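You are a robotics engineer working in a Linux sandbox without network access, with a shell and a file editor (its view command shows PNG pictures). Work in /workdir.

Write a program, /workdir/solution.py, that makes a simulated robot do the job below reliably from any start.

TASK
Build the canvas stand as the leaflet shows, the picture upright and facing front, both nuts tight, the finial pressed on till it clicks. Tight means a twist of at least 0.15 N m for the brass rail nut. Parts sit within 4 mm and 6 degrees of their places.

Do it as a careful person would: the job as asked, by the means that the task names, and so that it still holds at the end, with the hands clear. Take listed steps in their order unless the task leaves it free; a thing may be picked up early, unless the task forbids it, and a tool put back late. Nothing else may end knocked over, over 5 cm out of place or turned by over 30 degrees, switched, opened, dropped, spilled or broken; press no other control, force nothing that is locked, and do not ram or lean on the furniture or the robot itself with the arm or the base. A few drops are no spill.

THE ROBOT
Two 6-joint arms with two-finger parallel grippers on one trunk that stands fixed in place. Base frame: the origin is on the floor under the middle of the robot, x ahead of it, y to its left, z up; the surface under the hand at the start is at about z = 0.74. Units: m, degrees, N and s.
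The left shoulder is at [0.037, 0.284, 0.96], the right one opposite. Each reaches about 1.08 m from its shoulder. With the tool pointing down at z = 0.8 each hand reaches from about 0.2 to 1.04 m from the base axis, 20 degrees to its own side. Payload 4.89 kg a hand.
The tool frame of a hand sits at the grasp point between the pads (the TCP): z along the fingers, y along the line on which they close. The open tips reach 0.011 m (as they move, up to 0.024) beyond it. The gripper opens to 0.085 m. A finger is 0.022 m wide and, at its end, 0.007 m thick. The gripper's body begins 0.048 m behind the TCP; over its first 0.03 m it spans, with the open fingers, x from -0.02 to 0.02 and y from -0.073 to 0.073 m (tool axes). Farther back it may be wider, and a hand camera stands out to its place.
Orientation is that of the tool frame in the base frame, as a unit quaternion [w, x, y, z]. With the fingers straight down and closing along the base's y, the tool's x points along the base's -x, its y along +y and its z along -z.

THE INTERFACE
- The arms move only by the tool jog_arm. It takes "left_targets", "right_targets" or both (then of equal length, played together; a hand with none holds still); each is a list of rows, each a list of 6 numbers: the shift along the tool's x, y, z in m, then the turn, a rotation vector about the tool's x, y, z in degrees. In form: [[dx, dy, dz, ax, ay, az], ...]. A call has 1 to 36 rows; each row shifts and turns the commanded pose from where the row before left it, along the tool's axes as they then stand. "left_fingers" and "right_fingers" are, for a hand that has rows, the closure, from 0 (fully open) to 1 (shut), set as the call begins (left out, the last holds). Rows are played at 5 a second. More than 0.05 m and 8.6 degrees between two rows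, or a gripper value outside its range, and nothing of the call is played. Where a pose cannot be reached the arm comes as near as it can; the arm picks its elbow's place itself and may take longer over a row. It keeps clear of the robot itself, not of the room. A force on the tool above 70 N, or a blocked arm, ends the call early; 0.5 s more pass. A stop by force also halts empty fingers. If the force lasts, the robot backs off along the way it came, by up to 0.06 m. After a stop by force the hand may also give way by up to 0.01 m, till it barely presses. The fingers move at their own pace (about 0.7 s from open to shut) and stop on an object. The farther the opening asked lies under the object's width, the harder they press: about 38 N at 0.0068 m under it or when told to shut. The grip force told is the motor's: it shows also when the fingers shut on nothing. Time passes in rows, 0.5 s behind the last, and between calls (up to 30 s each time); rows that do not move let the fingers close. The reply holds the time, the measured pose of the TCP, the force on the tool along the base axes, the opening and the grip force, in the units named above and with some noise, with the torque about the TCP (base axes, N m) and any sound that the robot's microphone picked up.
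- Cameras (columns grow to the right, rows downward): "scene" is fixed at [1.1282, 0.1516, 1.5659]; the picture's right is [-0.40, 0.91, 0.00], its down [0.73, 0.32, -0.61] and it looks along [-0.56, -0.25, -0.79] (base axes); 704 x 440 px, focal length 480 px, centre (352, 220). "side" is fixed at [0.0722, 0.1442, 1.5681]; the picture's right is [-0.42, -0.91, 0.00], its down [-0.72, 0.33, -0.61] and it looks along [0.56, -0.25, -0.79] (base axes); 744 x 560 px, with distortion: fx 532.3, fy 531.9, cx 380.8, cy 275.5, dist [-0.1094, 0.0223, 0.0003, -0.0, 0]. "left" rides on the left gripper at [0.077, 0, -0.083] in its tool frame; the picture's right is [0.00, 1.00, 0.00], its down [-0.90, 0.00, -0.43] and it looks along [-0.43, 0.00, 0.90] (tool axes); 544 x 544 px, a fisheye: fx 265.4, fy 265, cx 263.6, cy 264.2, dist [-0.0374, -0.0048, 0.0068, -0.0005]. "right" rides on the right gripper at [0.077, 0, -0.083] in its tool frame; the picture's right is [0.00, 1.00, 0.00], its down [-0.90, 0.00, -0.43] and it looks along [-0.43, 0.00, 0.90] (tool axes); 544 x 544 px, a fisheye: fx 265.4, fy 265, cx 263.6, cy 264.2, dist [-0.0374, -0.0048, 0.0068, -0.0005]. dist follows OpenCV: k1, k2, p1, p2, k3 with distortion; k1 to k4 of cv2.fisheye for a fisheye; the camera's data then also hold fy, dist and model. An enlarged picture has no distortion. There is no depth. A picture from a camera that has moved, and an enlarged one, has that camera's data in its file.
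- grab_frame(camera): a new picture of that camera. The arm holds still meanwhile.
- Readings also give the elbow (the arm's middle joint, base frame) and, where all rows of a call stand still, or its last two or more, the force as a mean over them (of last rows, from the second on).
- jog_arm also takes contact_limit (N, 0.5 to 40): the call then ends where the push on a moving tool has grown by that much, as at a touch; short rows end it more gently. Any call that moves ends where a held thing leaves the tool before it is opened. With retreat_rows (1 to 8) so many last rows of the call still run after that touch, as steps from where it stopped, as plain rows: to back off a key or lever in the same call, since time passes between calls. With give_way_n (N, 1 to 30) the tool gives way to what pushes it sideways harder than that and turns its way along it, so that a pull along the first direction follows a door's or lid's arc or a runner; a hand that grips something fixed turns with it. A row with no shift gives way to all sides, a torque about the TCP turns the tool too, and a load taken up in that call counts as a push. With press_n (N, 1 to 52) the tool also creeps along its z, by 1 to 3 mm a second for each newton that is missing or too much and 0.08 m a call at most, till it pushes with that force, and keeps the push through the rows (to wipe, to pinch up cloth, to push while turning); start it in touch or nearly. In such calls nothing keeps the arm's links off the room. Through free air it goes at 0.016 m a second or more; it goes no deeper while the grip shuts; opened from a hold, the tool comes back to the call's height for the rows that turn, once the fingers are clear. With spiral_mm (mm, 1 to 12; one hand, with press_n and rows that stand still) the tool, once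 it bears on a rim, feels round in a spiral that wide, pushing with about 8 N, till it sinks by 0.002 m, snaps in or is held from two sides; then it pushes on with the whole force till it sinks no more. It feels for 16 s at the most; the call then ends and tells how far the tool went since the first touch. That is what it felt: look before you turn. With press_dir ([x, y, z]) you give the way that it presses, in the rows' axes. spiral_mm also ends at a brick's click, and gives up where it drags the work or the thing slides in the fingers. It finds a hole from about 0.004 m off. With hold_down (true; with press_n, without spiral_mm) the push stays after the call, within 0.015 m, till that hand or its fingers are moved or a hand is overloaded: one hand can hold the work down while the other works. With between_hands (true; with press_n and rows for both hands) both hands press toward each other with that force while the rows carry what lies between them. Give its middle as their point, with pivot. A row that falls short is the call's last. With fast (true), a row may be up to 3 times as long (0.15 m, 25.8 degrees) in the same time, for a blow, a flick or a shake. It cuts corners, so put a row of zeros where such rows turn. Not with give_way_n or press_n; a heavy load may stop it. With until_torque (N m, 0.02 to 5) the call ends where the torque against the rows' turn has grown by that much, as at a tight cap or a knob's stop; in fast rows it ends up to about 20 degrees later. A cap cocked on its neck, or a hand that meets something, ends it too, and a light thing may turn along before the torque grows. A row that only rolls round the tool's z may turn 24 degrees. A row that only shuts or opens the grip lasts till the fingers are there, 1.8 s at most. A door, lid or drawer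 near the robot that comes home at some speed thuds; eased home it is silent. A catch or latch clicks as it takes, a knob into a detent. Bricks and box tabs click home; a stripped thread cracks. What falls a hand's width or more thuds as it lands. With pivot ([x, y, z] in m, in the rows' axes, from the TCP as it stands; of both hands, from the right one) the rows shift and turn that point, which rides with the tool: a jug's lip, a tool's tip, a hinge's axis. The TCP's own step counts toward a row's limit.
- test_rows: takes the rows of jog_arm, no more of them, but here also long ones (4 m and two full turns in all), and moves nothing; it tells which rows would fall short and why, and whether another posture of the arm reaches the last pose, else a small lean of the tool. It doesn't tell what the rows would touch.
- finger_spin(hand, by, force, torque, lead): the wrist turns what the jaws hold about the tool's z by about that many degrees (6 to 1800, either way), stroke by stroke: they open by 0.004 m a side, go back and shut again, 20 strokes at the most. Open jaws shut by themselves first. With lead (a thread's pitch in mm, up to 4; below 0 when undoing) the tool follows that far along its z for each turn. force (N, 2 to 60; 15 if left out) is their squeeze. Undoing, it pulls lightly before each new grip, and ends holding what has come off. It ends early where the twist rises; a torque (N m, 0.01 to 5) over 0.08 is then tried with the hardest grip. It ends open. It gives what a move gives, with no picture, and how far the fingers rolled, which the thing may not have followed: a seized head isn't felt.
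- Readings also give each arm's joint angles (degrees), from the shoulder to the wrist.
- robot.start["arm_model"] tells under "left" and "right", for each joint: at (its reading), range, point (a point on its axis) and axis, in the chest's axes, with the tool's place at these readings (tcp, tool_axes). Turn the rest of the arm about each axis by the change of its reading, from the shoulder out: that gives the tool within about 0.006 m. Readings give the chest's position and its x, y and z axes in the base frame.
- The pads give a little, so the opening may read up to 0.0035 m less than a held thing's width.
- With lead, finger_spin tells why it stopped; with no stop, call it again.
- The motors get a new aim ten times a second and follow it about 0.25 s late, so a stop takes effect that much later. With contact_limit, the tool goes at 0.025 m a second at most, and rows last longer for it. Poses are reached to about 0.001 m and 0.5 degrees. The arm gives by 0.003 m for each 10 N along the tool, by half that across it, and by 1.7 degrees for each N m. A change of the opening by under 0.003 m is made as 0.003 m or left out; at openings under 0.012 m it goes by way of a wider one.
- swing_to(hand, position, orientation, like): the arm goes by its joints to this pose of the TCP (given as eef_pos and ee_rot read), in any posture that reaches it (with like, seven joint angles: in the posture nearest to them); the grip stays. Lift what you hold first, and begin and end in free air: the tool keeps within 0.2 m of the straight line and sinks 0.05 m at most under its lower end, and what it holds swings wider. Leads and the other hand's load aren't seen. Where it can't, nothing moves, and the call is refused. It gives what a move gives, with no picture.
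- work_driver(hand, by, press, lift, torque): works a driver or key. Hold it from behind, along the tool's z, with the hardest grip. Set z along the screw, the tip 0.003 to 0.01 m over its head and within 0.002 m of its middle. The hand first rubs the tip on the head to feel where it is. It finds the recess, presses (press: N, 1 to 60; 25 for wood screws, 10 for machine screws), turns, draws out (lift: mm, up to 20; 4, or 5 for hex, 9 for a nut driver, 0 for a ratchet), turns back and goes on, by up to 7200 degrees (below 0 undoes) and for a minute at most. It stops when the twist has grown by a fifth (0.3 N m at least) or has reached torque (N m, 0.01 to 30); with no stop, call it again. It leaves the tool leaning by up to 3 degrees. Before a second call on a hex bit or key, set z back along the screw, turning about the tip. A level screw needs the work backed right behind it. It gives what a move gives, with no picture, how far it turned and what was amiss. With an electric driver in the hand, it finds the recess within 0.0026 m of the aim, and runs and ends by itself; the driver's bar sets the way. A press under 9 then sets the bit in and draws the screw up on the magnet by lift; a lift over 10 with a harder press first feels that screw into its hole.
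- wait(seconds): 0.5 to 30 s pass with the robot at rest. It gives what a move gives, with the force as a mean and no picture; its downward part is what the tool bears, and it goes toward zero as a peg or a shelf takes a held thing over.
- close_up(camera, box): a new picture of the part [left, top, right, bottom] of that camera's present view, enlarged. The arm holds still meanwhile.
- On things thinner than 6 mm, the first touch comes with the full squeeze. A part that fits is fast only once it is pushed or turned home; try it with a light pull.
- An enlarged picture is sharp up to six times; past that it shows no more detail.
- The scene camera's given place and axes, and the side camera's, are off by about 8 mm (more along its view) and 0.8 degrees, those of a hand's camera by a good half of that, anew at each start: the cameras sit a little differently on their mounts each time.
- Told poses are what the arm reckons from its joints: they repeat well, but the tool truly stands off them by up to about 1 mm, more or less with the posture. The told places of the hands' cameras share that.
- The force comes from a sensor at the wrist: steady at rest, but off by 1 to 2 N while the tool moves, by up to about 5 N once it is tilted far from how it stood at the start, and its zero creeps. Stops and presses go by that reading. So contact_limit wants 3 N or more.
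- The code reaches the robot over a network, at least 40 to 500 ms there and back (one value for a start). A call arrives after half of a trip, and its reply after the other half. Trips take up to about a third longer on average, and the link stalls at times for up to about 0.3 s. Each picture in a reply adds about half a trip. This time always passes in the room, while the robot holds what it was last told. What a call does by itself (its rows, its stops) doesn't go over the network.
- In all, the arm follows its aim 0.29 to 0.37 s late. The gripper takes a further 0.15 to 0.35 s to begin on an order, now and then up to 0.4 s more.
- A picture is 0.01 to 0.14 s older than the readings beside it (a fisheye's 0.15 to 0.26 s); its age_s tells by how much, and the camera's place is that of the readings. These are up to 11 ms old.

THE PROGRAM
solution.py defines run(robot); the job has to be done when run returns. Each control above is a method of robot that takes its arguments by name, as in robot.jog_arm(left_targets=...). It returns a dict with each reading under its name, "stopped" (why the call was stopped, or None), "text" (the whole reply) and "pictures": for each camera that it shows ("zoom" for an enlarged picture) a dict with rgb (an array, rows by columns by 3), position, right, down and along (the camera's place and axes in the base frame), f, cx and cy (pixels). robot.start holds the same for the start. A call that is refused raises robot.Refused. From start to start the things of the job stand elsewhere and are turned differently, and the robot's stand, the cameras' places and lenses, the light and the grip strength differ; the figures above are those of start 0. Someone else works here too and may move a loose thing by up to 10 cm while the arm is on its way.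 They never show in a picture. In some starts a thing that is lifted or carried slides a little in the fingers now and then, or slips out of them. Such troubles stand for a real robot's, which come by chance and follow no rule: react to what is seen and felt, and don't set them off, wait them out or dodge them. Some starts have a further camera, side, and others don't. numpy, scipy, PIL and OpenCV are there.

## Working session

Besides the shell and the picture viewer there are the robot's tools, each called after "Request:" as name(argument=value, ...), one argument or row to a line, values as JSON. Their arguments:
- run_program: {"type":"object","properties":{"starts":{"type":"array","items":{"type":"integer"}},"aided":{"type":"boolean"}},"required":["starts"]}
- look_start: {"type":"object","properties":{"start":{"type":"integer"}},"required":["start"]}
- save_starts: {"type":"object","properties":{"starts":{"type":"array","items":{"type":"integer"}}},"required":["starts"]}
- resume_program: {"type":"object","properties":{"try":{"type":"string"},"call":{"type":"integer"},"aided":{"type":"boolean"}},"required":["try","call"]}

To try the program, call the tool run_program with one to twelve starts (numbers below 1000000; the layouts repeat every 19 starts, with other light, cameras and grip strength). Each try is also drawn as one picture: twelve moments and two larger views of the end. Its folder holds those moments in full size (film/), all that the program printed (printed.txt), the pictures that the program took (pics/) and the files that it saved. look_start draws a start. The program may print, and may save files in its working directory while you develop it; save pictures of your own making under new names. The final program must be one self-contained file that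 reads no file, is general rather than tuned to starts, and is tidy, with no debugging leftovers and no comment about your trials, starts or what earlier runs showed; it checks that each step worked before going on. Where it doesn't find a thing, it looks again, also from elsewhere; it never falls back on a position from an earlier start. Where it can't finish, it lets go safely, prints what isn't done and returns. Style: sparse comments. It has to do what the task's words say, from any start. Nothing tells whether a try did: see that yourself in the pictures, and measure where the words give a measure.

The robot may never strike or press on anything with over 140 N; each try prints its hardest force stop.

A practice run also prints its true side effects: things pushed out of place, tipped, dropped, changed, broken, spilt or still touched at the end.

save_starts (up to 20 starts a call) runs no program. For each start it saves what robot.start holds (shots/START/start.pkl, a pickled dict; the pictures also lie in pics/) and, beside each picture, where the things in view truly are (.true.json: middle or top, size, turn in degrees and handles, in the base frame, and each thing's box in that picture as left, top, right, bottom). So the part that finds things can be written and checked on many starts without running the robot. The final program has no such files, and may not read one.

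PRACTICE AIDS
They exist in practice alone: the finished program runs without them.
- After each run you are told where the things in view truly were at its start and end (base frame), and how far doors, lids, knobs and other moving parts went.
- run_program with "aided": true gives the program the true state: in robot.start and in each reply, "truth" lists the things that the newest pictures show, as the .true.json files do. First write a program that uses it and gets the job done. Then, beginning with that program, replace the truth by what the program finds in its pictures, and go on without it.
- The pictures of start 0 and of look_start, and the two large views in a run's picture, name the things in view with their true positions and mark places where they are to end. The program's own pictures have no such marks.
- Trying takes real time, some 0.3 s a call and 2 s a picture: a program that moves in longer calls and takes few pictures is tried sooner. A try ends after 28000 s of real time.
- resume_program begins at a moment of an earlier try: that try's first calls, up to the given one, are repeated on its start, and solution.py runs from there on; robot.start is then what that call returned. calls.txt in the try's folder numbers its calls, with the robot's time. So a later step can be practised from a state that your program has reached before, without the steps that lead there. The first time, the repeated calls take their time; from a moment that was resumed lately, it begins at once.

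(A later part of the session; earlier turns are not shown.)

```bash
cd /workdir; ls; wc -l src/*.py dev/*; cat src/a_geometry.py src/b_parts.py
```

```text
dev
pics
runs
shots
solution.py
src
start0
   171 src/a_geometry.py
   274 src/b_parts.py
   236 src/c_arm.py
   274 src/d_vision.py
   251 src/e_cell.py
   182 src/f_plan.py
   445 src/g_job.py
    12 dev/build.py
    10 dev/footpath.py
    77 dev/fuzz.py
    12 dev/grid.py
   158 dev/hooks.py
     4 dev/lg.sh
    85 dev/lib0.py
   150 dev/meas.py
    54 dev/off.py
    53 dev/plan_test.py
     5 dev/res.py
     3 dev/rng.sh
    15 dev/sheet.py
    14 dev/slid.py
     2 dev/sub.py
    23 dev/t_self.py
    11 dev/t_steps.py
     6 dev/t_survey.py
     8 dev/truth.py
    25 dev/tune.py
  2560 total
"""Builds the canvas stand. Lengths are in mm, angles in degrees, poses are 4 x 4 matrices."""
import itertools
from collections import namedtuple
from functools import lru_cache

import cv2
import numpy as np
from scipy.linalg import eigh
from scipy.sparse.csgraph import shortest_path
from scipy.spatial.transform import Rotation

inv, norm = np.linalg.inv, np.linalg.norm
X, Y, Z = np.eye(3)
SAME = np.eye(4)


class Trouble(Exception):
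    """A step did not work."""


class Slipped(Trouble):
    """The part is not in the fingers."""


class NoWay(Trouble):
    """An arm has no free way."""


class Missing(Trouble):
    """A part is not where it was."""


# Geometry

def unit(v):
    return v / norm(v, axis=-1, keepdims=True)


def moved(T, v):
    T = np.array(T)
    T[..., :3, 3] += v
    return T


def shift(x, y, z):
    return moved(SAME, (x, y, z))


def twist(v):
    """The pose for a shift and a rotation vector; also for rows of them."""
    v = np.asarray(v, float)
    T = np.tile(SAME, v.shape[:-1] + (1, 1))
    T[..., :3, :3] = Rotation.from_rotvec(v[..., 3:], degrees=True).as_matrix()
    return moved(T, v[..., :3])


def turn(x, y, z):
    return twist((0, 0, 0, x, y, z))


def offset(A, B):
    """The shift and the rotation vector from A to B, in A's axes."""
    D = inv(A) @ B
    return np.r_[D[:3, 3], Rotation.from_matrix(D[:3, :3]).as_rotvec(degrees=True)]


def frame(origin, z, y):
    z = unit(np.asarray(z, float))
    x = unit(np.cross(y, z))
    return np.r_[np.c_[x, np.cross(z, x), z, origin], [[0, 0, 0, 1]]]


def carry(T, points):
    return np.asarray(points, float) @ T[:3, :3].T + T[:3, 3]


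def about(axis, angles):
    c, s = np.cos(np.radians(angles)), np.sin(np.radians(angles))
    i, j = (axis + 1) % 3, (axis + 2) % 3
    R = np.tile(np.eye(3), (len(c), 1, 1))
    R[:, i, i], R[:, i, j], R[:, j, i], R[:, j, j] = c, -s, s, c
    return R


def heading(azimuth, elevation=0):
    a, e = np.radians([azimuth, elevation])
    return np.array([np.cos(a) * np.cos(e), np.sin(a) * np.cos(e), np.sin(e)])


class Solid(namedtuple('Solid', 'T half round')):
    """A box, or a cylinder along its z."""

    def at(self, T):
        return Solid(T @ self.T, self.half, self.round)

    def corners(self):
        if self.round:
            return carry(self.T, [self.half * (heading(a) + s * Z) for a in range(0, 360, 45) for s in (-1, 1)])
        return carry(self.T, self.half * list(itertools.product((-1, 1), repeat=3)))

    def balls(self):
        r = self.half.min()
        axes = [np.linspace(r - h, h - r, 1 + int(np.ceil(2 * (h - r) / max(12, 1.3 * r)))) for h in self.half]
        inner = np.array(list(itertools.product(*axes)))
        if self.round:
            inner = inner[norm(inner[:, :2], axis=1) <= self.half[0] - r + 2]
        return np.r_[np.c_[carry(self.T, inner), np.full(len(inner), r)], np.pad(self.corners(), ((0, 0), (0, 1)))]

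    def distance(self, points):
        d = np.abs((points - self.T[:3, 3]) @ self.T[:3, :3])
        if self.round:
            d = np.stack([np.hypot(d[..., 0], d[..., 1]), d[..., 2]], -1) - self.half[1:]
        else:
            d = d - self.half
        return norm(np.maximum(d, 0), axis=-1) + np.minimum(d.max(-1), 0)

    def hides(self, eye, points, grow):
        o, d, half = (eye - self.T[:3, 3]) @ self.T[:3, :3], (points - eye) @ self.T[:3, :3] + 1e-9, self.half + grow
        ends = (-half - o) / d, (half - o) / d
        enter, leave = np.minimum(*ends).max(1), np.maximum(*ends).min(1)
        if self.round:
            a = (d[:, :2] ** 2).sum(1)
            mid = -(d[:, :2] @ o[:2]) / a
            span = np.sqrt(np.maximum(mid ** 2 - (o[:2] @ o[:2] - half[0] ** 2) / a, 0))
            enter, leave = np.maximum(enter, mid - span), np.minimum(leave, mid + span)
        return (enter < leave) & (enter < 1) & (leave > 0)


def box(xs, ys, zs, T=SAME):
    ends = np.array([xs, ys, zs], float)
    return Solid(T @ shift(*ends.mean(1)), np.abs(ends[:, 1] - ends[:, 0]) / 2, False)


def rod(a, b, r):
    a, b = np.array([a, b], float)
    return Solid(frame((a + b) / 2, b - a, [0.31, 0.87, 0.38]), np.array([r, r, norm(b - a) / 2]), True)


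def clearance(solids, points, radii, cap=30.0):
    """For each row of balls, the smallest gap to the solids."""
    gaps = np.full(points.shape[:2], cap)
    low, high = points - (radii + cap)[:, None], points + (radii + cap)[:, None]
    lowest, highest = low.min(1), high.max(1)
    for solid in solids:
        span = np.abs(solid.T[:3, :3]) @ solid.half
        a, b = solid.T[:3, 3] - span, solid.T[:3, 3] + span
        rows = np.flatnonzero(((lowest < b) & (highest > a)).all(1))
        if len(rows):
            i, j = np.nonzero(((low[rows] < b) & (high[rows] > a)).all(2))
            i = rows[i]
            gaps[i, j] = np.minimum(gaps[i, j], solid.distance(points[i, j]) - radii[j])
    return gaps.min(1)


class Body:
    """A pose relative to a parent."""

    def __init__(self, T, parent=None):
        self.T, self.parent = T, parent

    def chain(self, tools):
        parent = tools.get(self.parent, self.parent)
        links = parent.chain(tools) if parent else []
        return links + [(self, links[-1][1] @ self.T if links else self.T)]

    @property
    def pose(self):
        return self.chain({})[-1][1]

    def put(self, pose, parent):
        self.T, self.parent = inv(parent.pose) @ pose, parent
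# The parts: the edges that a camera sees, their solids, how they can lie and how they can be gripped

BEAM = shift(0, 32.1, 51.7) @ turn(-10, 0, 0)
SPAN, MORTISE, PLATE = 82.0, 30.0, 16.0
PEG_LEVEL, LEDGE_LEVEL, RAIL_LEVEL, CLAMP_LEVEL, MAST_LEVEL = 52.5, 60.0, 185.0, 256.0, 288.0
ALONG_X, ALONG_Y = frame((0, 0, 0), X, Z), frame((0, 0, 0), -Y, Z)
Grip = namedtuple('Grip', 'T width cost')


def fingertip(width):
    return np.sqrt(57.5 ** 2 - (min(width, 86) / 2 - 5.5) ** 2) - 33


def rectangle(w, d, x=0, y=0):
    return [(x - w / 2, y - d / 2), (x + w / 2, y - d / 2), (x + w / 2, y + d / 2), (x - w / 2, y + d / 2)]


def circle(r, x=0, y=0, sides=16):
    return [(x, y) + heading(a)[:2] * r / np.cos(np.pi / sides) for a in np.arange(sides) * 360 / sides]


class Shape:
    def __init__(self, name, spins=1, warm=True):
        """spins is how often the part repeats about its z, 0 for a round one."""
        self.name, self.spins, self.warm = name, spins, warm
        self.edges, self.solids, self.grips, self.rests = [], [], [], []

    def line(self, a, b, n1, n2, T=SAME, smooth=False, count=None):
        a, b = np.array([a, b], float)
        count = count or int(np.clip(norm(b - a) / 2, 1, 24))
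        axes = np.array([unit(b - a), n1, n2]) @ T[:3, :3].T
        for t in (np.arange(count) + 0.7) / (count + 0.4):
            self.edges.append(np.r_[carry(T, a + (b - a) * t), axes.ravel(), smooth])

    def rim(self, outline, z, up=1, T=SAME, hole=False):
        for a, b in zip(outline, outline[1:] + outline[:1]):
            side = up * Z if hole else unit(np.array([b[1] - a[1], a[0] - b[0], 0.0]))
            self.line([*a, z], [*b, z], up * Z, side, T)

    def hole(self, outline, z0, z1, T=SAME):
        self.rim(outline, z0, -1, T, True)
        self.rim(outline, z1, 1, T, True)

    def loft(self, sections, T=SAME):
        """A body through pairs of an outline and a height."""
        self.rim(*sections[0], -1, T)
        self.rim(*sections[-1], 1, T)
        rings = [np.c_[outline, np.full(len(outline), z)] for outline, z in sections]
        for lower, upper in zip(rings, rings[1:]):
            sides = unit(np.cross(np.roll(lower, -1, 0) - lower, upper - lower))
            for edge in zip(lower, upper, sides, np.roll(sides, 1, 0)):
                self.line(*edge, T)

    def prism(self, outline, z0, z1, T=SAME):
        self.loft([(outline, z0), (outline, z1)], T)

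    def lathe(self, profile):
        below = None
        for (r0, z0), (r1, z1) in zip(profile, profile[1:]):
            slope = np.degrees(np.arctan2(r0 - r1, z1 - z0))
            for a in range(0, 360, 15):
                start, count = heading(a) * r0 + z0 * Z, int(np.clip((z1 - z0) / 2, 1, 6))
                if r1:
                    self.line(start, heading(a) * r1 + z1 * Z, heading(a - 7.5, slope), heading(a + 7.5, slope), SAME, True, count)
                if below is not None:
                    self.line(start, heading(a + 15) * r0 + z0 * Z, heading(a + 7.5, below), heading(a + 7.5, slope), SAME, True, 1)
            below = slope

    def drum(self, r, z0, z1):
        self.lathe([(r, z0), (r, z1)])
        outline = circle(r, sides=16 if r < 10 else 24)
        self.rim(outline, z0, -1)
        self.rim(outline, z1, 1)
        self.solids.append(rod(z0 * Z, z1 * Z, r))

    def grip(self, point, across, down, width, tilts, cost=0.0):
        """The fingers come along down, tilted about across, and reach as far as point."""
        for tilt, side in itertools.product(tilts, (1, -1)):
            T = frame(point, down, across) @ turn(0, tilt, 0)
            corner = -11 * np.clip(tilt / 30, -1, 1)
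            rise = (11 - abs(corner)) * abs(np.sin(np.radians(tilt)))
            T = moved(T @ shift(-corner, 0, -fingertip(width)), -rise * np.asarray(down)) @ turn(0, 0, 90 - 90 * side)
            self.grips.append(Grip(T, width, cost(T) if callable(cost) else cost + abs(tilt) / 45))

    def finish(self, *ups, firm=1):
        """ups are the directions that may point up when the part lies loose; it is laid down in the first firm ways."""
        self.firm = firm
        self.edges = np.array(self.edges)
        inside = np.min([s.distance(self.edges[:, :3]) for s in self.solids], 0) < -1
        self.edges = np.random.default_rng(0).permutation(self.edges[~inside])
        self.balls = np.concatenate([s.balls() for s in self.solids])
        self.corners = np.concatenate([s.corners() for s in self.solids])
        self.middle = (self.corners.min(0) + self.corners.max(0)) / 2
        self.radius = norm(self.corners - self.middle, axis=1).max()
        for up in ups:
            T = inv(frame(self.middle, up, Y if abs(up[1]) < 0.5 else Z))
            self.rests.append(shift(0, 0, -carry(T, self.corners)[:, 2].min()) @ T)
        return self


def foot_shape():
    s = Shape('foot')
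    s.rim(rectangle(215.6, 179.4), 15.2)
    s.prism(rectangle(204, 33.5), -38, 0, BEAM)
    for x, w, d in ((-SPAN, 18.4, 14.4), (0, 22.5, 12.5), (SPAN, 18.4, 14.4)):
        s.rim(rectangle(w, d, x), 0, 1, BEAM, True)
    s.rim(circle(30.3, 0, -56.1, 32), 24)
    s.rim(circle(24.5, 0, -56.1, 32), 24, hole=True)
    s.solids = [box((-108, 108), (-90, 90), (0, PLATE)), box((-102, 102), (-16.75, 16.75), (-38, 0), BEAM),
                rod((0, -56.1, PLATE), (0, -56.1, 24), 30.3)]
    return s.finish(Z)


def bar_shape(name, w, d, taper, level, neck, pin, top, holds):
    s = Shape(name, 2)
    s.loft([(rectangle(2 * w - 4, 2 * d - 4), 0), (rectangle(2 * w, 2 * d), 2), (rectangle(2 * w, 2 * d), taper), (rectangle(*neck), level)])
    s.lathe([(pin, level + 1), (pin, top - 2)])
    s.rim(circle(pin - 1, sides=8), top)
    s.solids = [box((-w, w), (-d, d), (2, taper)), box((2 - w, w - 2), (2 - d, d - 2), (0, 4)),
                box(*np.outer(neck, (-0.5, 0.5)), (taper - 2, level)), rod(level * Z, top * Z, pin)]
    for (across, down, width, depth), side, (k, z) in itertools.product(
            ((X, Y, 2 * w, d), (Y, X, 2 * d, w)), (1, -1), enumerate(holds)):
        # The camera should look toward the end that goes in.
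        s.grip(z * Z + side * down * (depth - 2), across, side * down, width, (0, 15, -15, 30, -30, 45, -45),
               lambda T: 0.25 * k + 0.8 * (T[2, 0] > 0) + 1.5 * abs(T[2, 2] + 0.5))
    return s


def upright_shape():
    s = bar_shape('upright', 9, 7, 176, RAIL_LEVEL, (12, 8), 2.9, 210, (110, 135, 90, 160, 50))
    s.hole(circle(3.22, 0, PEG_LEVEL, 8), -7, 7, ALONG_Y)
    return s.finish(Y, X, firm=2)


def mast_shape():
    return bar_shape('mast', 11, 6, 280, MAST_LEVEL, (17, 7), 3, 298, (222, 240, 260, 150, 100, 55)).finish(Y, X, firm=2)


def peg_shape():
    s = Shape('peg', 0)
    s.drum(7.5, 0, 18)
    s.lathe([(3, 19), (3, 34.5)])
    s.rim(circle(1.8, sides=8), 37)
    s.solids.append(rod(18 * Z, 37 * Z, 3))
    for a in range(0, 360, 15):
        side, across = heading(a), heading(a + 90)
        for tilt in (55, 47):
            s.grip(1.3 * Z + side * (6.2 - 22 * np.cos(np.radians(tilt))), across, -Z, 15, [-tilt])
        for tilt, cost in ((0, 0), (15, 0), (30, 0.6), (45, 0.3), (55, 0.3)):
            corner = 11 * min(tilt / 30, 1)
            s.grip(6.2 * side + (15.2 - (11 + corner) * np.cos(np.radians(tilt))) * Z, across, side, 15, [-tilt], cost)
    return s.finish(Z, X, firm=2)


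def ledge_shape():
    s = Shape('ledge')
    s.prism([(-41, 0), (16, 0), (16, 16), (-34.5, 16), (-34.5, 23), (-41, 23)], -104, 104, ALONG_X)
    for x, w, d in ((-SPAN, 19.2, 15.2), (0, 23.2, 13.2), (SPAN, 19.2, 15.2)):
        s.hole(rectangle(w, d, x), 0, 16)
    s.solids = [box((-104, 104), (-41, 16), (0, 16)), box((-104, 104), (-41, -34.5), (14, 23))]
    for x in (0, 20, -20):
        s.grip((x, -37.75, 16.6), Y, -Z, 6.5, [0], 0.5 + abs(x) / 30)
        s.grip((x, -12.5, 3), Y, -Z, 57, (0, 20, -20), abs(x) / 30)
    return s.finish(Z)


def rail_shape():
    s = Shape('rail', 2)
    s.prism(rectangle(200, 28), 0, 14)
    for outline in (circle(3.6, -SPAN, 0, 8), rectangle(23, 13.1), circle(3.6, SPAN, 0, 8)):
        s.hole(outline, 0, 14)
    s.solids = [box((-100, 100), (-14, 14), (0, 14))]
    for x in (0, 25, -25, 50, -50, 75, -75):
        s.grip((x, 0, 2), Y, -Z, 28, (0, 15, -15, 30, -30, 45, -45), abs(x) / 40)
    return s.finish(Z)


def nut_shape():
    s = Shape('nut', 0)
    s.drum(13.25, 3.6, 15)
    s.lathe([(10, 0), (10, 3.6)])
    s.hole(circle(3.25, sides=12), 0, 15)
    s.solids.append(rod(0 * Z, 4 * Z, 10))
    for a in range(0, 180, 15):
        s.grip(4 * Z, heading(a), -Z, 26.3, [0])
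        s.grip(3 * Z, heading(a), -Z, 26.3, (20, -20, 40, -40))
    return s.finish(Z, X, -Z)


def canvas_shape():
    s = Shape('canvas')
    s.prism(rectangle(130, 16), 0, 180)
    s.edges = [e for e in s.edges if e[2] > 0 or abs(e[0]) > 42]
    s.solids = [box((-65, 65), (-8, 8), (0, 180))]
    for x in (36, -36, 46, -46):
        s.grip((x, 0, 157), Y, -Z, 16, (0, 20, -20, 40, -40), abs(x) / 40)
    s.finish(Z)
    s.rests[0] = shift(0, 0, 8) @ s.rests[0]
    return s


def block_shape():
    s = Shape('block')
    s.solids = [box((-40, 40), (-35, 35), (0, 8)), box((-40, 40), (9, 22), (8, 32)), box((-40, 40), (-22, -9), (8, 32))]
    s.rim(rectangle(80, 70), 8)
    return s.finish(Z)


def clamp_shape():
    s = Shape('clamp')
    s.prism([(-41, -7), (-35, -7), (-35, 0), (9, 0), (9, -7), (15, -7), (15, 18), (-41, 18)], -26, 26, ALONG_X)
    s.hole(rectangle(23.2, 13.2), 0, 18)
    s.solids = [box((-26, 26), (-41, 15), (0, 18)), box((-26, 26), (-41, -35), (-7, 2)), box((-26, 26), (9, 15), (-7, 2))]
    s.grip((0, -6, 3), X, -Z, 52, (0, 15, -15, 30, -30))
    s.grip((0, -13, 0), Y, -Z, 56, (0, 15, -15, 30, -30), 0.3)
    return s.finish(Z)


def pot_shape():
    s = Shape('pot', 0, False)
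    s.drum(22.5, 0, 50)
    s.rim(circle(20.5, sides=24), 50, hole=True)
    for a in range(0, 180, 15):
        s.grip(25 * Z, heading(a), -Z, 45, (0, 20, -20, 40, -40))
        s.grip(38 * Z, heading(a), -Z, 45, (0, 10, -10), 0.5)
    return s.finish(Z, X)


def finial_shape():
    s = Shape('finial', 0)
    s.lathe([(12.1, 0), (12.1, 16.5), (9.5, 21.5), (5, 23.5), (0, 24)])
    s.rim(circle(12.1, sides=24), 0, -1)
    s.solids = [rod(0 * Z, 16.5 * Z, 12.1), rod(12 * Z, 22.5 * Z, 7.2)]
    for a in range(0, 180, 15):
        s.grip(3 * Z, heading(a), -Z, 24.2, (0, 20, -20, 40, -40))
    return s.finish(Z, X)


def leaflet_shape():
    s = Shape('leaflet', 1, False)
    board = shift(0, -96.5, 0) @ turn(60.5, 0, 0)
    s.rim(rectangle(420, 306, 0, 153), 0, 1, board)
    for x in (-101, 0, 101):
        s.line((x, 10, 0), (x, 274, 0), Z, Z, board, count=16)
    for y in (98, 186, 274):
        s.line((-201, y, 0), (201, y, 0), Z, Z, board)
    s.solids = [box((-210, 210), (0, 306), (-40, 0), board), box((-210, 210), (30, 96.5), (0, 225))]
    s.finish(Z)
    s.rests[0] = SAME
    return s


SHAPES = {s.name: s for s in (foot_shape(), leaflet_shape(), canvas_shape(), block_shape(), ledge_shape(), mast_shape(),
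                              rail_shape(), upright_shape(), clamp_shape(), pot_shape(), nut_shape(), finial_shape(),
                              peg_shape())}


class Thing(Body):
    def __init__(self, shape, T, parent):
        super().__init__(T, parent)
        self.shape, self.seat = shape, None
        self.settle()

    def settle(self):
        """Notes how the part lies: its upward direction, and the height of its middle."""
        self.up, self.level = self.T[2, :3], carry(self.T, self.shape.middle)[2]

    def solids(self, pose=None):
        pose = self.pose if pose is None else pose
        return [s.at(pose) for s in self.shape.solids]

    @property
    def middle(self):
        return carry(self.pose, self.shape.middle)
```

```bash
cd /workdir; cat src/c_arm.py src/d_vision.py
```

```text
# The arms: kinematics, clearance, routes and moves

DOWN = np.diag([-1.0, 1, -1])
MOUNT = frame((76.8, 0, -83), heading(180, 64.5), -heading(0, 25.5))
JOINT_RANGE = np.array([[-55, 72], [-70, 105], [10, 158], [-58, 265], [12, 168], [-170, 170]])
JOINT_LEVER = np.array([12, 12, 8, 5, 5, 3])
LINK_RADII = np.array([62, 58, 62, 48, 42, 42, 42])


def gripper(width):
    """The hand's solids in the tool frame, the camera last."""
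    w, tip, solids = width / 2, fingertip(width), []
    for s in (1, -1):
        solids += [box((-11, 11), (s * w, s * (w + 7)), (tip - 37.5, tip)),
                   box((-7.5, 7.5), (s * (w + 7), s * (w + 13.5)), (tip - 43, tip - 7))]
        root, heel, knee = (w + 7, tip - 43), (w + 26, tip - 49), (58, -65 - width / 4)
        for a, b, wide, thick in ((root, heel, 13.5, 7), (heel, knee, 13.5, 9), (knee, (30, -92), 13.5, 9),
                                  (root, (13, -80), 19.5, 7)):
            a, b = np.array([(0, s * a[0], a[1]), (0, s * b[0], b[1])])
            solids.append(box((-wide, wide), (-thick, thick), (-3, norm(b - a) + 3), frame(a, b - a, np.cross(b - a, X))))
    return solids + [box((-21, 21), (-23, 23), (-88, -48)), box((-21, 21), (-44, 44), (-112, -71)),
                     rod(-205 * Z, -102 * Z, 40), box((-58, -25), (-19, 19), (-124, -82)),
                     box((28, 72), (-13, 13), (-130, -106)), box((65, 103), (-14, 14), (-117, -82))]


@lru_cache(64)
def gripper_balls(width):
    """Balls that fill the hand, with a reserve everywhere but at the fingers' ends."""
    return np.concatenate([s.balls() + [0, 0, 0, 3 * (s.T[2, 3] < -20)] for s in gripper(width)])


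class Arm(Body):
    def __init__(self, cell, name, side):
        super().__init__(SAME)
        self.cell, self.name, self.side = cell, name, side
        self.lens = Body(MOUNT, self)
        self.fisheye = cell.robot.start['pictures'][name]
        self.held, self.grasp, self.source, self.trim, self.bumps = None, None, None, SAME, []
        self.base = np.array([60.0, 420 * side, 960])
        self.read(cell.robot.start)
        self.rest = np.array([-35.0, 0, 75, 75, 90, 0])

    def read(self, reply):
        w, x, y, z = reply[self.name + '_ee_rot']
        self.T = shift(*np.multiply(reply[self.name + '_eef_pos'], 1000))
        self.T[:3, :3] = Rotation.from_quat([x, y, z, w]).as_matrix()
        self.T = self.T @ self.trim
        self.q = np.delete(reply[self.name + '_joint angles'], 2)
        self.width = reply[self.name + '_gripper_width'] * 1000
        self.squeeze = reply[self.name + '_grasp_force']
        self.force = np.array(reply[self.name + '_ft_force'])

    def posture(self, q):
        """The tool poses and the ends of the links for rows of joint angles."""
        q, s = np.atleast_2d(q), self.side
        pan = about(2, -s * q[:, 0])
        out = s * pan[:, :, 1]
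        elbow = self.base + 425 * (pan @ about(1, q[:, 1]))[:, :, 2]
        wrist = elbow + 392 * (pan @ about(1, q[:, 1] + q[:, 2]))[:, :, 2]
        F = pan @ about(1, q[:, 1] + q[:, 2] - q[:, 3])
        knuckle = wrist - 134 * out
        hand = knuckle + 100 * F[:, :, 0]
        T = np.tile(SAME, (len(q), 1, 1))
        T[:, :3, :3] = F @ about(0, s * (q[:, 4] - 90)) @ about(2, s * q[:, 5]) @ DOWN
        z = T[:, :3, 2]
        T[:, :3, 3] = hand + 242 * z
        links = [(self.base - 165 * out, self.base + out), (self.base - 138 * out, elbow - 138 * out),
                 (elbow - 165 * out, elbow + 15 * out), (elbow, wrist), (wrist + 25 * out, knuckle),
                 (knuckle - 25 * F[:, :, 0], hand), (hand - 30 * z, hand + 40 * z)]
        return T, np.moveaxis(np.array(links), 2, 0)

    def solve(self, T):
        """Rows of joint angles for tool poses, NaN where there are none."""
        T, s = np.reshape(T, (-1, 4, 4)), self.side
        hand = T[:, :3, 3] - 242 * T[:, :3, 2] - self.base
        with np.errstate(invalid='ignore'):
            pan = np.degrees(np.arctan2(hand[:, 1], hand[:, 0]) + np.arcsin(s * 134 / norm(hand[:, :2], axis=1)))
            back = about(2, -pan)
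            R, hand = back @ T[:, :3, :3] @ DOWN, (back @ hand[:, :, None])[:, :, 0]
            pitch = np.arctan2(R[:, 0, 2], R[:, 2, 2])
            x, z = hand[:, 0] - 100 * np.cos(pitch), hand[:, 2] + 100 * np.sin(pitch)
            bend = np.arccos((x ** 2 + z ** 2 - 425 ** 2 - 392 ** 2) / (2 * 425 * 392))
            lean = np.arctan2(x, z) - np.arctan2(392 * np.sin(bend), 425 + 392 * np.cos(bend))
            q = np.c_[-s * pan, np.degrees(np.c_[lean, bend, lean + bend - pitch,
                                                 np.pi / 2 - s * np.arcsin(np.clip(R[:, 1, 2], -1, 1)),
                                                 s * np.arctan2(R[:, 1, 0], R[:, 1, 1])])]
            q[:, 3] = (q[:, 3] + 77) % 360 - 77
            q[~((q >= JOINT_RANGE[:, 0]) & (q <= JOINT_RANGE[:, 1])).all(1)] = np.nan
        return q

    def solids(self, q=None, width=None):
        T, links = self.posture(self.q if q is None else q)
        rods = [rod(a - 0.7 * r * unit(b - a), b + 0.7 * r * unit(b - a), r) for (a, b), r in zip(links[0], LINK_RADII)]
        return rods + [s.at(self.T if q is None else T[0]) for s in gripper(self.width if width is None else width)]

    def bulk(self, q=None):
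        """What the other arm has to keep out of."""
        load = self.held.solids(self.posture(self.q if q is None else q)[0][0] @ self.held.T) if self.held else []
        return [Solid(s.T, s.half + 22, s.round) for s in self.solids(q) + load]

    def outline(self):
        """Balls that fill the hand and what it holds."""
        balls = gripper_balls(round(self.width))
        if self.held:
            load = self.held.shape.balls
            return np.r_[balls, np.c_[carry(self.held.T, load[:, :3]), load[:, 3]]]
        return balls

    def room(self, q, balls, solids):
        """The gap to the solids, less a reserve for the links; far below zero for rows without a posture."""
        q = np.atleast_2d(q)
        gaps, ok = np.full(len(q), -99.0), np.isfinite(q).all(1)
        if not ok.any():
            return gaps
        T, links = self.posture(q[ok])
        hand = balls[:, :3] @ T[:, :3, :3].transpose(0, 2, 1) + T[:, None, :3, 3]
        spots = [(k, t) for k, n in enumerate((0, 10, 5, 12, 6, 5, 4)) for t in np.linspace(0.2 * (k == 1), 1, n)]
        k, t = np.array(spots).T
        k = k.astype(int)
        arm = links[:, k, 0] + t[:, None] * (links[:, k, 1] - links[:, k, 0])
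        gap = clearance(solids, np.concatenate([hand, arm], 1), np.r_[balls[:, 3], LINK_RADII[k] + 10])
        for k in range(4):
            a, d = links[:, k, :1], links[:, k, 1:] - links[:, k, :1]
            rel = hand[:, ::3] - a
            rel -= d * np.clip((rel * d).sum(2, keepdims=True) / (d * d).sum(2, keepdims=True), 0, 1)
            gap = np.minimum(gap, (norm(rel, axis=2) - balls[::3, 3]).min(1) - LINK_RADII[k] - 30)
        gaps[ok] = np.min([gap] + [norm((q[ok] - bump) * JOINT_LEVER, axis=1) - 50 for bump in self.bumps], 0)
        return gaps

    def effort(self, q):
        """Grows near the ends of the joints' ranges."""
        spare = np.minimum(q - JOINT_RANGE[:, 0], JOINT_RANGE[:, 1] - q)
        return (np.maximum(1 - spare / 18, 0) ** 2).sum(-1)

    def route(self, goal):
        """Straight legs through the joints' space, as roomy as they can be had."""
        balls, solids = self.outline(), self.cell.obstacles(self.held) + self.cell.other(self).bulk()
        ends = np.array([self.q, goal])
        slack = self.room(ends, balls, solids)

        def free(q):
            away = norm((q[:, None] - ends) * JOINT_LEVER, axis=2)
            return self.room(q, balls, solids) >= np.minimum((slack - 2 + 0.08 * away).min(1), margin)

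        def between(a, b):
            return np.linspace(a, b, 2 + int(norm((b - a) * JOINT_LEVER) / 12))

        lifted = self.solve([moved(T, up * Z) @ shift(0, 0, -back) for T in self.posture(ends)[0]
                             for up in (0, 50, 130, 250) for back in (0, 60, 150) if up or back])
        rng = np.random.default_rng(0)
        for count, margin in ((0, 20), (30, 20), (30, 12), (150, 12), (150, 7)):
            mix = rng.dirichlet((0.6, 0.6, 0.6), count) @ np.r_[ends, [self.rest]]
            nodes = np.r_[lifted, [self.rest], np.clip(mix + rng.normal(0, 18, mix.shape), *JOINT_RANGE.T)]
            nodes = np.r_[ends, nodes[free(nodes)]]
            p = self.posture(nodes)[0][:, :3, 3]
            steps = np.abs(nodes[:, None] - nodes)
            cost = np.maximum(norm(p[:, None] - p, axis=2) / 42, steps.max(2) / 8) + steps.sum(2) / 60 + 1.5
            proven = set()
            for _ in range(60 + 2 * count):
                before = shortest_path(cost, indices=1, return_predecessors=True)[1]
                if before[0] < 0:
                    break
                path = [0]
                while path[-1] != 1:
                    path.append(before[path[-1]])
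                for i, j in zip(path, path[1:]):
                    if (i, j) not in proven and not free(between(nodes[i], nodes[j])).all():
                        cost[i, j] = cost[j, i] = 0
                        break
                    proven.add((i, j))
                else:
                    return [between(nodes[i], nodes[j]) for i, j in zip(path, path[1:])]
        raise NoWay('no free way for the %s arm' % self.name)

    def call(self, tool, **arguments):
        reply = self.cell.call(tool, **arguments)
        if self.held and reply['stopped'] and 'contact_limit' not in arguments:
            self.cell.call('wait', seconds=0.5)
        if self.held and (self.width < self.grasp.width - 4.5 or self.squeeze < 4):
            self.held.put(self.held.pose, self.cell.table)
            self.held = None
            raise Slipped('the part left the fingers')
        return reply

    def play(self, poses, **options):
        """Goes through the poses, a row each, and tells whether it was stopped."""
        rows = [(offset(a, b) * np.repeat([0.001, 1], 3)).tolist() for a, b in zip([self.T] + poses, poses)]
        return any(self.call('jog_arm', **{self.name + '_targets': rows[i:i + 36]}, **options)['stopped']
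                   for i in range(0, len(rows), 36))

    def line(self, goal, step=25, settle=0, **options):
        v = offset(self.T, goal)
        count = int(np.ceil(max(norm(v[:3]) / step, norm(v[3:]) / min(7, step / 2), 1)))
        return self.play([self.T @ twist(v * k / count) for k in range(1, count + 1)] + [goal] * settle, **options)

    def nudge(self, v, step=25, **options):
        return self.line(moved(self.T, v), step, **options)

    def travel(self, q, settle=2):
        if not np.isfinite(q).all():
            raise Trouble('a place is beyond the %s arm' % self.name)
        for _ in range(2):
            if np.abs(self.q - q).max() < 1:
                return
            poses = [self.T]
            for leg in self.route(q):
                fine = self.posture(np.linspace(leg[0], leg[-1], 2 * len(leg)))[0]
                for T, ahead in zip(fine, fine[1:]):
                    v = offset(poses[-1], ahead)
                    if norm(v[:3]) > 46 or norm(v[3:]) > 8.3:
                        poses.append(T)
                poses += [fine[-1]] * 2
            if self.play(poses[1:] + poses[-1:] * (settle - 1)) or norm(self.force) > 17:
                self.bumps.append(self.q)
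                reached = np.argmin([norm(offset(self.T, T)) for T in poses])
                for T in poses[:reached][:-6:-1]:
                    self.line(T)
                raise Trouble('the %s arm met something on its way' % self.name)
        if np.abs(self.q - q).max() > 3:
            raise Trouble('the %s arm did not get where it was sent' % self.name)

    def window(self, points):
        """The box of the fisheye picture whose enlargement shows the points."""
        p = carry(inv(self.lens.pose), points)
        xy = np.clip(p[:, :2] / np.maximum(p[:, 2:], 0.3 * norm(p[:, :2], axis=1, keepdims=True)), -1.4, 1.4)
        half = np.clip(np.ptp(xy, axis=0).max() / 2, 0.18, 1.1)
        middle = np.clip((xy.min(0) + xy.max(0)) / 2, half - 1.4, 1.4 - half)
        corners, c = middle + half * np.array([[[-1, -1], [-1, 1], [1, -1], [1, 1]]]), self.fisheye
        K = np.array([[c['f'], 0, c['cx']], [0, c['fy'], c['cy']], [0, 0, 1]])
        u, v = cv2.fisheye.distortPoints(corners, K, np.array(c['dist'], float))[0].T
        edges = u[:2].max(), v[::2].max(), u[2:].min(), v[1::2].min()
        return [int(np.clip(e, 0, size)) for e, size in zip(edges, 2 * c['rgb'].shape[1::-1])]

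    def fingers(self, width):
        closure = float(np.clip(1 - width / 85.5, 0, 1))
        self.call('jog_arm', **{self.name + '_targets': [[0] * 6], self.name + '_fingers': closure})
# Vision: the parts' edges are matched to enlarged pictures of the hand cameras

Match = namedtuple('Match', 'points across outward miss weight good')
Score = namedtuple('Score', 'share worst count')


def facing(edges, eye):
    """Which edge samples show from the eye, given in the part's frame; also for rows of eyes."""
    far = norm(eye - edges[:, :3].mean(0), axis=-1, keepdims=True)
    f1, f2 = (eye @ n.T - (n * edges[:, :3]).sum(1) for n in (edges[:, 6:9], edges[:, 9:12]))
    return np.where(edges[:, 12] > 0, (f1 > 0) != (f2 > 0), np.maximum(f1, f2) > 0.15 * far)


def hidden(eye, points, solids, grow):
    out = np.zeros(len(points), bool)
    if len(points):
        middle = points.mean(0)
        spread, ray = norm(points - middle, axis=1).max(), middle - eye
        for solid in solids:
            rel = solid.T[:3, 3] - eye
            if norm(rel - ray * np.clip(rel @ ray / (ray @ ray), 0, 1)) < spread + norm(solid.half) + 2:
                out |= solid.hides(eye, points, grow)
    return out


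class View:
    def __init__(self, arm, picture, tools, hands):
        """tools maps each arm to its tool pose at that moment, and hands lists the robot's solids."""
        self.arm, self.tools, self.hands = arm, tools, hands
        self.told = frame(np.multiply(picture['position'], 1000), picture['along'], picture['down']) @ inv(MOUNT)
        tools[arm].T = self.told
        self.f, self.centre = picture['f'], np.array([picture['cx'], picture['cy']]) - 0.5
        self.rgb = cv2.GaussianBlur(np.asarray(picture['rgb'], np.float32), (0, 0), 1.0)
        self.size = np.array(self.rgb.shape[1::-1])
        self.slopes = [cv2.Sobel(self.rgb, cv2.CV_32F, *d, scale=1 / 8) for d in ((1, 0), (0, 1))]
        self.faint = 0.8 + 2.2 * np.median(norm(self.slopes[0][::3, ::3], axis=2))

    @property
    def camera(self):
        return self.tools[self.arm].T @ self.arm.lens.T

    def project(self, points):
        p = carry(inv(self.camera), points)
        return self.centre + self.f * p[..., :2] / np.maximum(p[..., 2:], 1e-3)

    def inside(self, uv, border=0):
        return ((uv >= border) & (uv <= self.size - 1 - border)).all(-1)

    def sample(self, image, points, outside=0):
        uv = self.project(points)
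        u, v = np.moveaxis(np.clip(uv + 0.5, 0, self.size - 1).astype(int), -1, 0)
        return np.where(self.inside(uv).T, image[v, u].T, outside).T

    def blue(self):
        """Where the picture has the mat's colour."""
        r, g, b = np.moveaxis(self.rgb, 2, 0)
        return (b - r > 0.05 * (r + b + 10)) & (g > r + 0.2 * (b - r)) & (b > g)

    def visible(self, thing, around):
        T, eye = thing.chain(self.tools)[-1][1], self.camera[:3, 3]
        edges = thing.shape.edges[facing(thing.shape.edges, carry(inv(T), eye))]
        edges = edges[self.inside(self.project(carry(T, edges[:, :3])), 6)]
        points = carry(T, edges[:, :3])
        others = [s for t in around if t is not thing for s in t.solids(t.chain(self.tools)[-1][1])]
        return edges[~(hidden(eye, points, thing.solids(T), -0.6) | hidden(eye, points, others, 0.3)
                       | hidden(eye, points, self.hands, 1.5))]

    def match(self, T, edges, reach):
        """For each edge sample, the nearest like edge in the picture within reach."""
        points = carry(T, edges[:, :3])
        along = edges[:, 3:6] @ T[:3, :3].T
        across = unit(np.cross(points - self.camera[:3, 3], along))
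        uv = self.project(points)
        tangent = unit(self.project(points + 0.1 * along) - uv)
        normal = tangent[:, ::-1] * [1, -1]
        scale = 10 * ((self.project(points + 0.1 * across) - uv) * normal).sum(1)
        span = np.maximum(reach * np.abs(scale), 2.5)[:, None]
        pitch = np.maximum(span / 16, 0.5)
        steps = np.arange(-17, 18) * pitch
        grid = (uv[:, None] + steps[..., None] * normal[:, None]).astype(np.float32)
        gx, gy = (sum(cv2.remap(g, grid + k * tangent[:, None].astype(np.float32), None, cv2.INTER_LINEAR)
                      for k in (-1.5, 0, 1.5)) / 3 for g in self.slopes)
        nx, ny = normal.T[:, :, None, None]
        strength, skew = norm(gx * nx + gy * ny, axis=2), norm(gy * nx - gx * ny, axis=2)
        a, b, c = strength[:, :-2], strength[:, 1:-1], strength[:, 2:]
        steps = steps[:, 1:-1]
        peak = (b >= a) & (b > c) & (b > self.faint) & (b > 1.6 * skew[:, 1:-1]) & (np.abs(steps) <= span)
        appeal = peak * np.sqrt(np.minimum(b, 12 * self.faint)) * np.exp(-1.2 * (steps / span) ** 2)
        best = np.arange(len(edges)), appeal.argmax(1)
        a, b, c, found = a[best], b[best], c[best], peak[best]
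        miss = (steps[best] + 0.5 * pitch[:, 0] * (a - c) / np.minimum(a - 2 * b + c, -1e-6)) * found / scale
        weight = found * np.minimum(b / (3 * self.faint), 1) / (0.3 ** 2 + (0.6 / scale) ** 2)
        outward = np.clip(((edges[:, 6:9] + edges[:, 9:12]) @ T[:3, :3].T * across).sum(1), -1, 1)
        return Match(points, across, outward, miss, weight, found & (np.abs(miss) < np.hypot(0.5, 1.0 / scale)))

    def prepare(self, known):
        """Maps the distance to the edges, by direction, that the known things don't account for."""
        gx, gy = self.slopes
        xx, yy, xy = (gx * gx).sum(2), (gy * gy).sum(2), (gx * gy).sum(2)
        angle, strength = 0.5 * np.arctan2(2 * xy, xx - yy), np.sqrt(np.hypot(xx - yy, 2 * xy))
        parts = [np.int16(40 * strength * f(angle)) for f in (np.cos, np.sin)]
        edges = cv2.Canny(*parts, 50 * self.faint, 80 * self.faint, L2gradient=True)
        self.covered, eye = np.zeros(edges.shape, np.uint8), self.camera[:3, 3]
        covers = list(self.hands)
        for thing in known:
            T = thing.chain(self.tools)[-1][1]
            covers += thing.solids(T)[thing.shape.name == 'foot':]
            shown = self.visible(thing, ())
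            ends = [self.project(carry(T, shown[:, :3] + s * shown[:, 3:6])) for s in (-5, 5)]
            cv2.polylines(edges, list(np.stack(ends, 1).round().astype(np.int32)), False, 0, 5)
        for solid in covers:
            if ((solid.corners() - eye) @ self.camera[:3, 2]).min() > 8:
                corners = np.clip(self.project(solid.corners()), -9999, 9999).round().astype(np.int32)
                cv2.fillConvexPoly(self.covered, cv2.convexHull(corners), 1)
        self.covered = cv2.dilate(self.covered, np.ones((3, 3))) > 0
        self.warm = cv2.dilate(np.uint8(~self.blue() & ~self.covered), np.ones((3, 3)))
        sector = np.degrees(angle) + 90
        self.field = np.array([cv2.distanceTransform(
            np.uint8((edges == 0) | self.covered | (np.abs((sector - 22.5 * k + 90) % 180 - 90) > 20)), cv2.DIST_L2, 3)
            for k in range(8)])
        self.field[:, self.covered] = -1

    def rate(self, edges, poses, tolerance):
        """For each pose, about the share of the edges that the picture bears out."""
        edges, M = edges.astype(np.float32), (inv(self.camera) @ poses)[:, :3].astype(np.float32)
        p, t = M[:, :, :3] @ edges[:, :3].T + M[:, :, 3:], M[:, :, :3] @ edges[:, 3:6].T
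        depth = np.maximum(p[:, 2], 1)
        x, y = p[:, 0] / depth, p[:, 1] / depth
        sector = np.rint(np.arctan2(t[:, 1] - y * t[:, 2], t[:, 0] - x * t[:, 2]) * (8 / np.pi)).astype(np.int32) % 8
        u, v = (np.rint(c + self.f * w).astype(np.int32) for c, w in zip(self.centre.tolist(), (x, y)))
        gap = self.field[sector, np.clip(v, 0, self.size[1] - 1), np.clip(u, 0, self.size[0] - 1)]
        unknown = (gap < 0) | (u < 0) | (v < 0) | (u >= self.size[0]) | (v >= self.size[1])
        worth = np.where(unknown, 0.2, np.maximum(1 - gap * depth / (self.f * tolerance), 0))
        shown = facing(edges, -(M[:, None, :, 3] @ M[:, :, :3])[:, 0])
        return (worth * shown).sum(1) / (np.maximum(shown.sum(1), 0.7 * (edges[:, 12] == 0).sum()) + 1)

    def best(self, edges, poses, tolerance, keep):
        rating = np.concatenate([self.rate(edges, poses[i:i + 1000], tolerance) for i in range(0, len(poses), 1000)])
        order = np.argsort(-rating)[:keep]
        return poses[order], rating[order]

    def search(self, shape, rest, spots, pitch):
        """The likeliest poses, with their ratings, of a part that lies like rest on one of the spots."""
        upward = np.maximum(shape.edges[:, 6:9] @ rest[2, :3], shape.edges[:, 9:12] @ rest[2, :3])
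        edges = shape.edges[(upward > 0.3) | (shape.edges[:, 12] > 0)]
        core = carry(rest, shape.balls[shape.balls[:, 3] > 0, :3])
        core = core[np.linspace(0, len(core) - 1, min(len(core), 12)).astype(int)]
        middle = carry(rest, shape.middle)
        spots = spots[self.inside(self.project(spots + middle))]
        steps = 1 if not shape.spins and abs(rest[2, 2]) > 0.99 else 4 * int(np.clip(shape.radius / pitch, 6, 45))
        poses = []
        for yaw in np.arange(steps) * 360 / steps:
            R, places = turn(0, 0, yaw), spots
            if shape.warm:
                misses = np.zeros(len(places))
                for point in carry(R, core):
                    misses += 1 - self.sample(self.warm, places + point, 0.5)
                    keep = misses <= 0.25 * len(core)
                    places, misses = places[keep], misses[keep]
            if len(places):
                tried = moved(np.tile(R @ rest, (len(places), 1, 1)), places)
                poses.append(self.best(edges[:40 if shape.spins else 150], tried, 2 * pitch, 5000 // steps)[0])
        return list(zip(*self.best(edges, np.concatenate(poses), 1.3 * pitch, 600))) if poses else []


class Knob:
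    """Lets a fit move a body about a pivot; sigma holds the likely shifts and turns along the pivot's axes."""

    def __init__(self, body, sigma, pivot=SAME, start=None):
        self.body, self.sigma, self.pivot = body, np.maximum(sigma, 1e-3), pivot
        self.start = body.T if start is None else start

    def value(self):
        return offset(self.start @ self.pivot, self.body.T @ self.pivot)

    def limit(self, times):
        self.body.T = self.start @ self.pivot @ twist(np.clip(self.value(), -times * self.sigma, times * self.sigma)) @ inv(self.pivot)

    def add(self, v):
        self.body.T = self.body.T @ self.pivot @ twist(v) @ inv(self.pivot)


def lying(thing, play=8, lift=0.5, tilt=0.1):
    """The knob of a part on a level top."""
    T, middle = thing.T, carry(thing.T, thing.shape.middle)
    spin = 0 if not thing.shape.spins and abs(T[2, 2]) > 0.9 else np.degrees(play / thing.shape.radius)
    up = thing.up
    axis = np.cross(T[:3, :3] @ up, Z)
    level = shift(*middle[:2], thing.level) @ turn(*np.degrees(axis)) @ shift(*-middle) @ T
    return Knob(thing, [play, play, lift, tilt, tilt, spin], inv(T) @ shift(*middle), level)


def spot(views, knob, known, span=3):
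    """The place of the knob's thing, roughly, where it may be too far off for a fit."""
    thing, rng = knob.body, np.random.default_rng(0)
    for view in views:
        view.prepare(known)
    edges, T = thing.shape.edges[:250], thing.T
    for scale, tolerance in ((span, 6), (span / 4, 3)):
        tried = T @ knob.pivot @ twist(rng.uniform(-scale, scale, (2000, 6)) * knob.sigma) @ inv(knob.pivot)
        parents = [thing.chain(v.tools)[-2][1] for v in views]
        T = tried[np.argmax(sum(v.rate(edges, P @ tried, tolerance) for v, P in zip(views, parents)))]
    return T


def fit(views, things, knobs, around, reaches=(4, 3, 2, 1.3, 0.9, 0.9)):
    """Turns the knobs till the things' edges lie on the pictures' edges, and scores each thing.

    Each thing may look a little swollen, so that its size in a picture is not taken for its distance.
    """
    columns = {k.body: (slice(6 * i, 6 * i + 6), k) for i, k in enumerate(knobs)}
    sigma = np.concatenate([k.sigma for k in knobs] + [[0.3] * len(things)])
    for n, reach in enumerate(reaches):
        if n % 3 == 0:
            shown = [(v, t, v.visible(t, around)) for v in views for t in things]
        blocks = []
        for view, thing, edges in shown:
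            if len(edges) < 3:
                continue
            m = view.match(thing.chain(view.tools)[-1][1], edges, reach)
            J = np.zeros((len(edges), len(sigma)))
            J[:, things.index(thing) - len(things)] = m.outward
            for sign, body in ((1, thing), (-1, view.arm.lens)):
                for link, T in body.chain(view.tools):
                    if link in columns:
                        F = T @ columns[link][1].pivot
                        spin = np.radians(np.cross(m.points - F[:3, 3], m.across))
                        J[:, columns[link][0]] += sign * np.c_[m.across @ F[:3, :3], spin @ F[:3, :3]]
            blocks.append((J, m.miss, m.weight, m.good, np.full(len(J), things.index(thing))))
        if not blocks:
            return {thing: Score(0, 0, 0) for thing in things}
        J, miss, weight, good, owner = map(np.concatenate, zip(*blocks))
        prior, change = np.concatenate([k.value() for k in knobs] + [[0] * len(things)]), np.zeros(len(sigma))
        for width in (0.7, 0.5, 0.4, 0.3, 0.3):
            w = weight / (1 + ((miss - J @ change) / (width * max(reach, 1.5))) ** 2) ** 2
            change = np.linalg.solve(J.T @ (J * w[:, None]) + np.diag(sigma ** -2), J.T @ (w * miss) - prior / sigma ** 2)
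        for where, knob in columns.values():
            knob.add(change[where])
    scores = {}
    for i, thing in enumerate(things):
        mine, worst = owner == i, 1.0
        if thing in columns and (columns[thing][1].sigma > 1.4).any():
            where, knob = columns[thing]
            A = (J[mine, where] * knob.sigma / knob.sigma[:3].max())[:, knob.sigma > 1.4]
            worst = eigh(A[good[mine]].T @ A[good[mine]], A.T @ A + 0.3 * np.eye(A.shape[1]), eigvals_only=True)[0]
        scores[thing] = Score(good[mine].sum() / (mine.sum() + 8), worst, good[mine].sum())
    return scores


def sure(score):
    return bool(score.share > 0.5 and score.count > 18)


def plain(score):
    """Whether a match is good enough to go by where nothing was expected."""
    return bool(score.share > 0.56 and score.worst > 0.38 and score.count > 20)


def refit(views, knobs, around, starts=()):
    """Fits the first knob's thing from where it is, and, unless that is plainly right, from other starts too."""
    knob, thing = knobs[0], knobs[0].body
    begin, results = [k.body.T for k in knobs], []
    leaps = [thing.T @ knob.pivot @ twist(s * v) @ inv(knob.pivot) for v in np.diag(knob.sigma)[knob.sigma > 1.4] for s in (2, -2)]
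    for n, start in enumerate([thing.T, *starts, *leaps]):
        for k, T in zip(knobs, [start] + begin[1:]):
            k.body.T = T
        score = fit(views, [thing], knobs, around)[thing]
        results.append((score.share + 0.3 * min(score.worst, 0.5) + 0.05 * (n == 0), score, [k.body.T for k in knobs]))
        if score.share > 0.7 and score.worst > 0.5:
            break
    _, score, ends = max(results, key=lambda r: r[0])
    for k, T in zip(knobs, ends if sure(score) else begin):
        k.body.T = T
    return score
```

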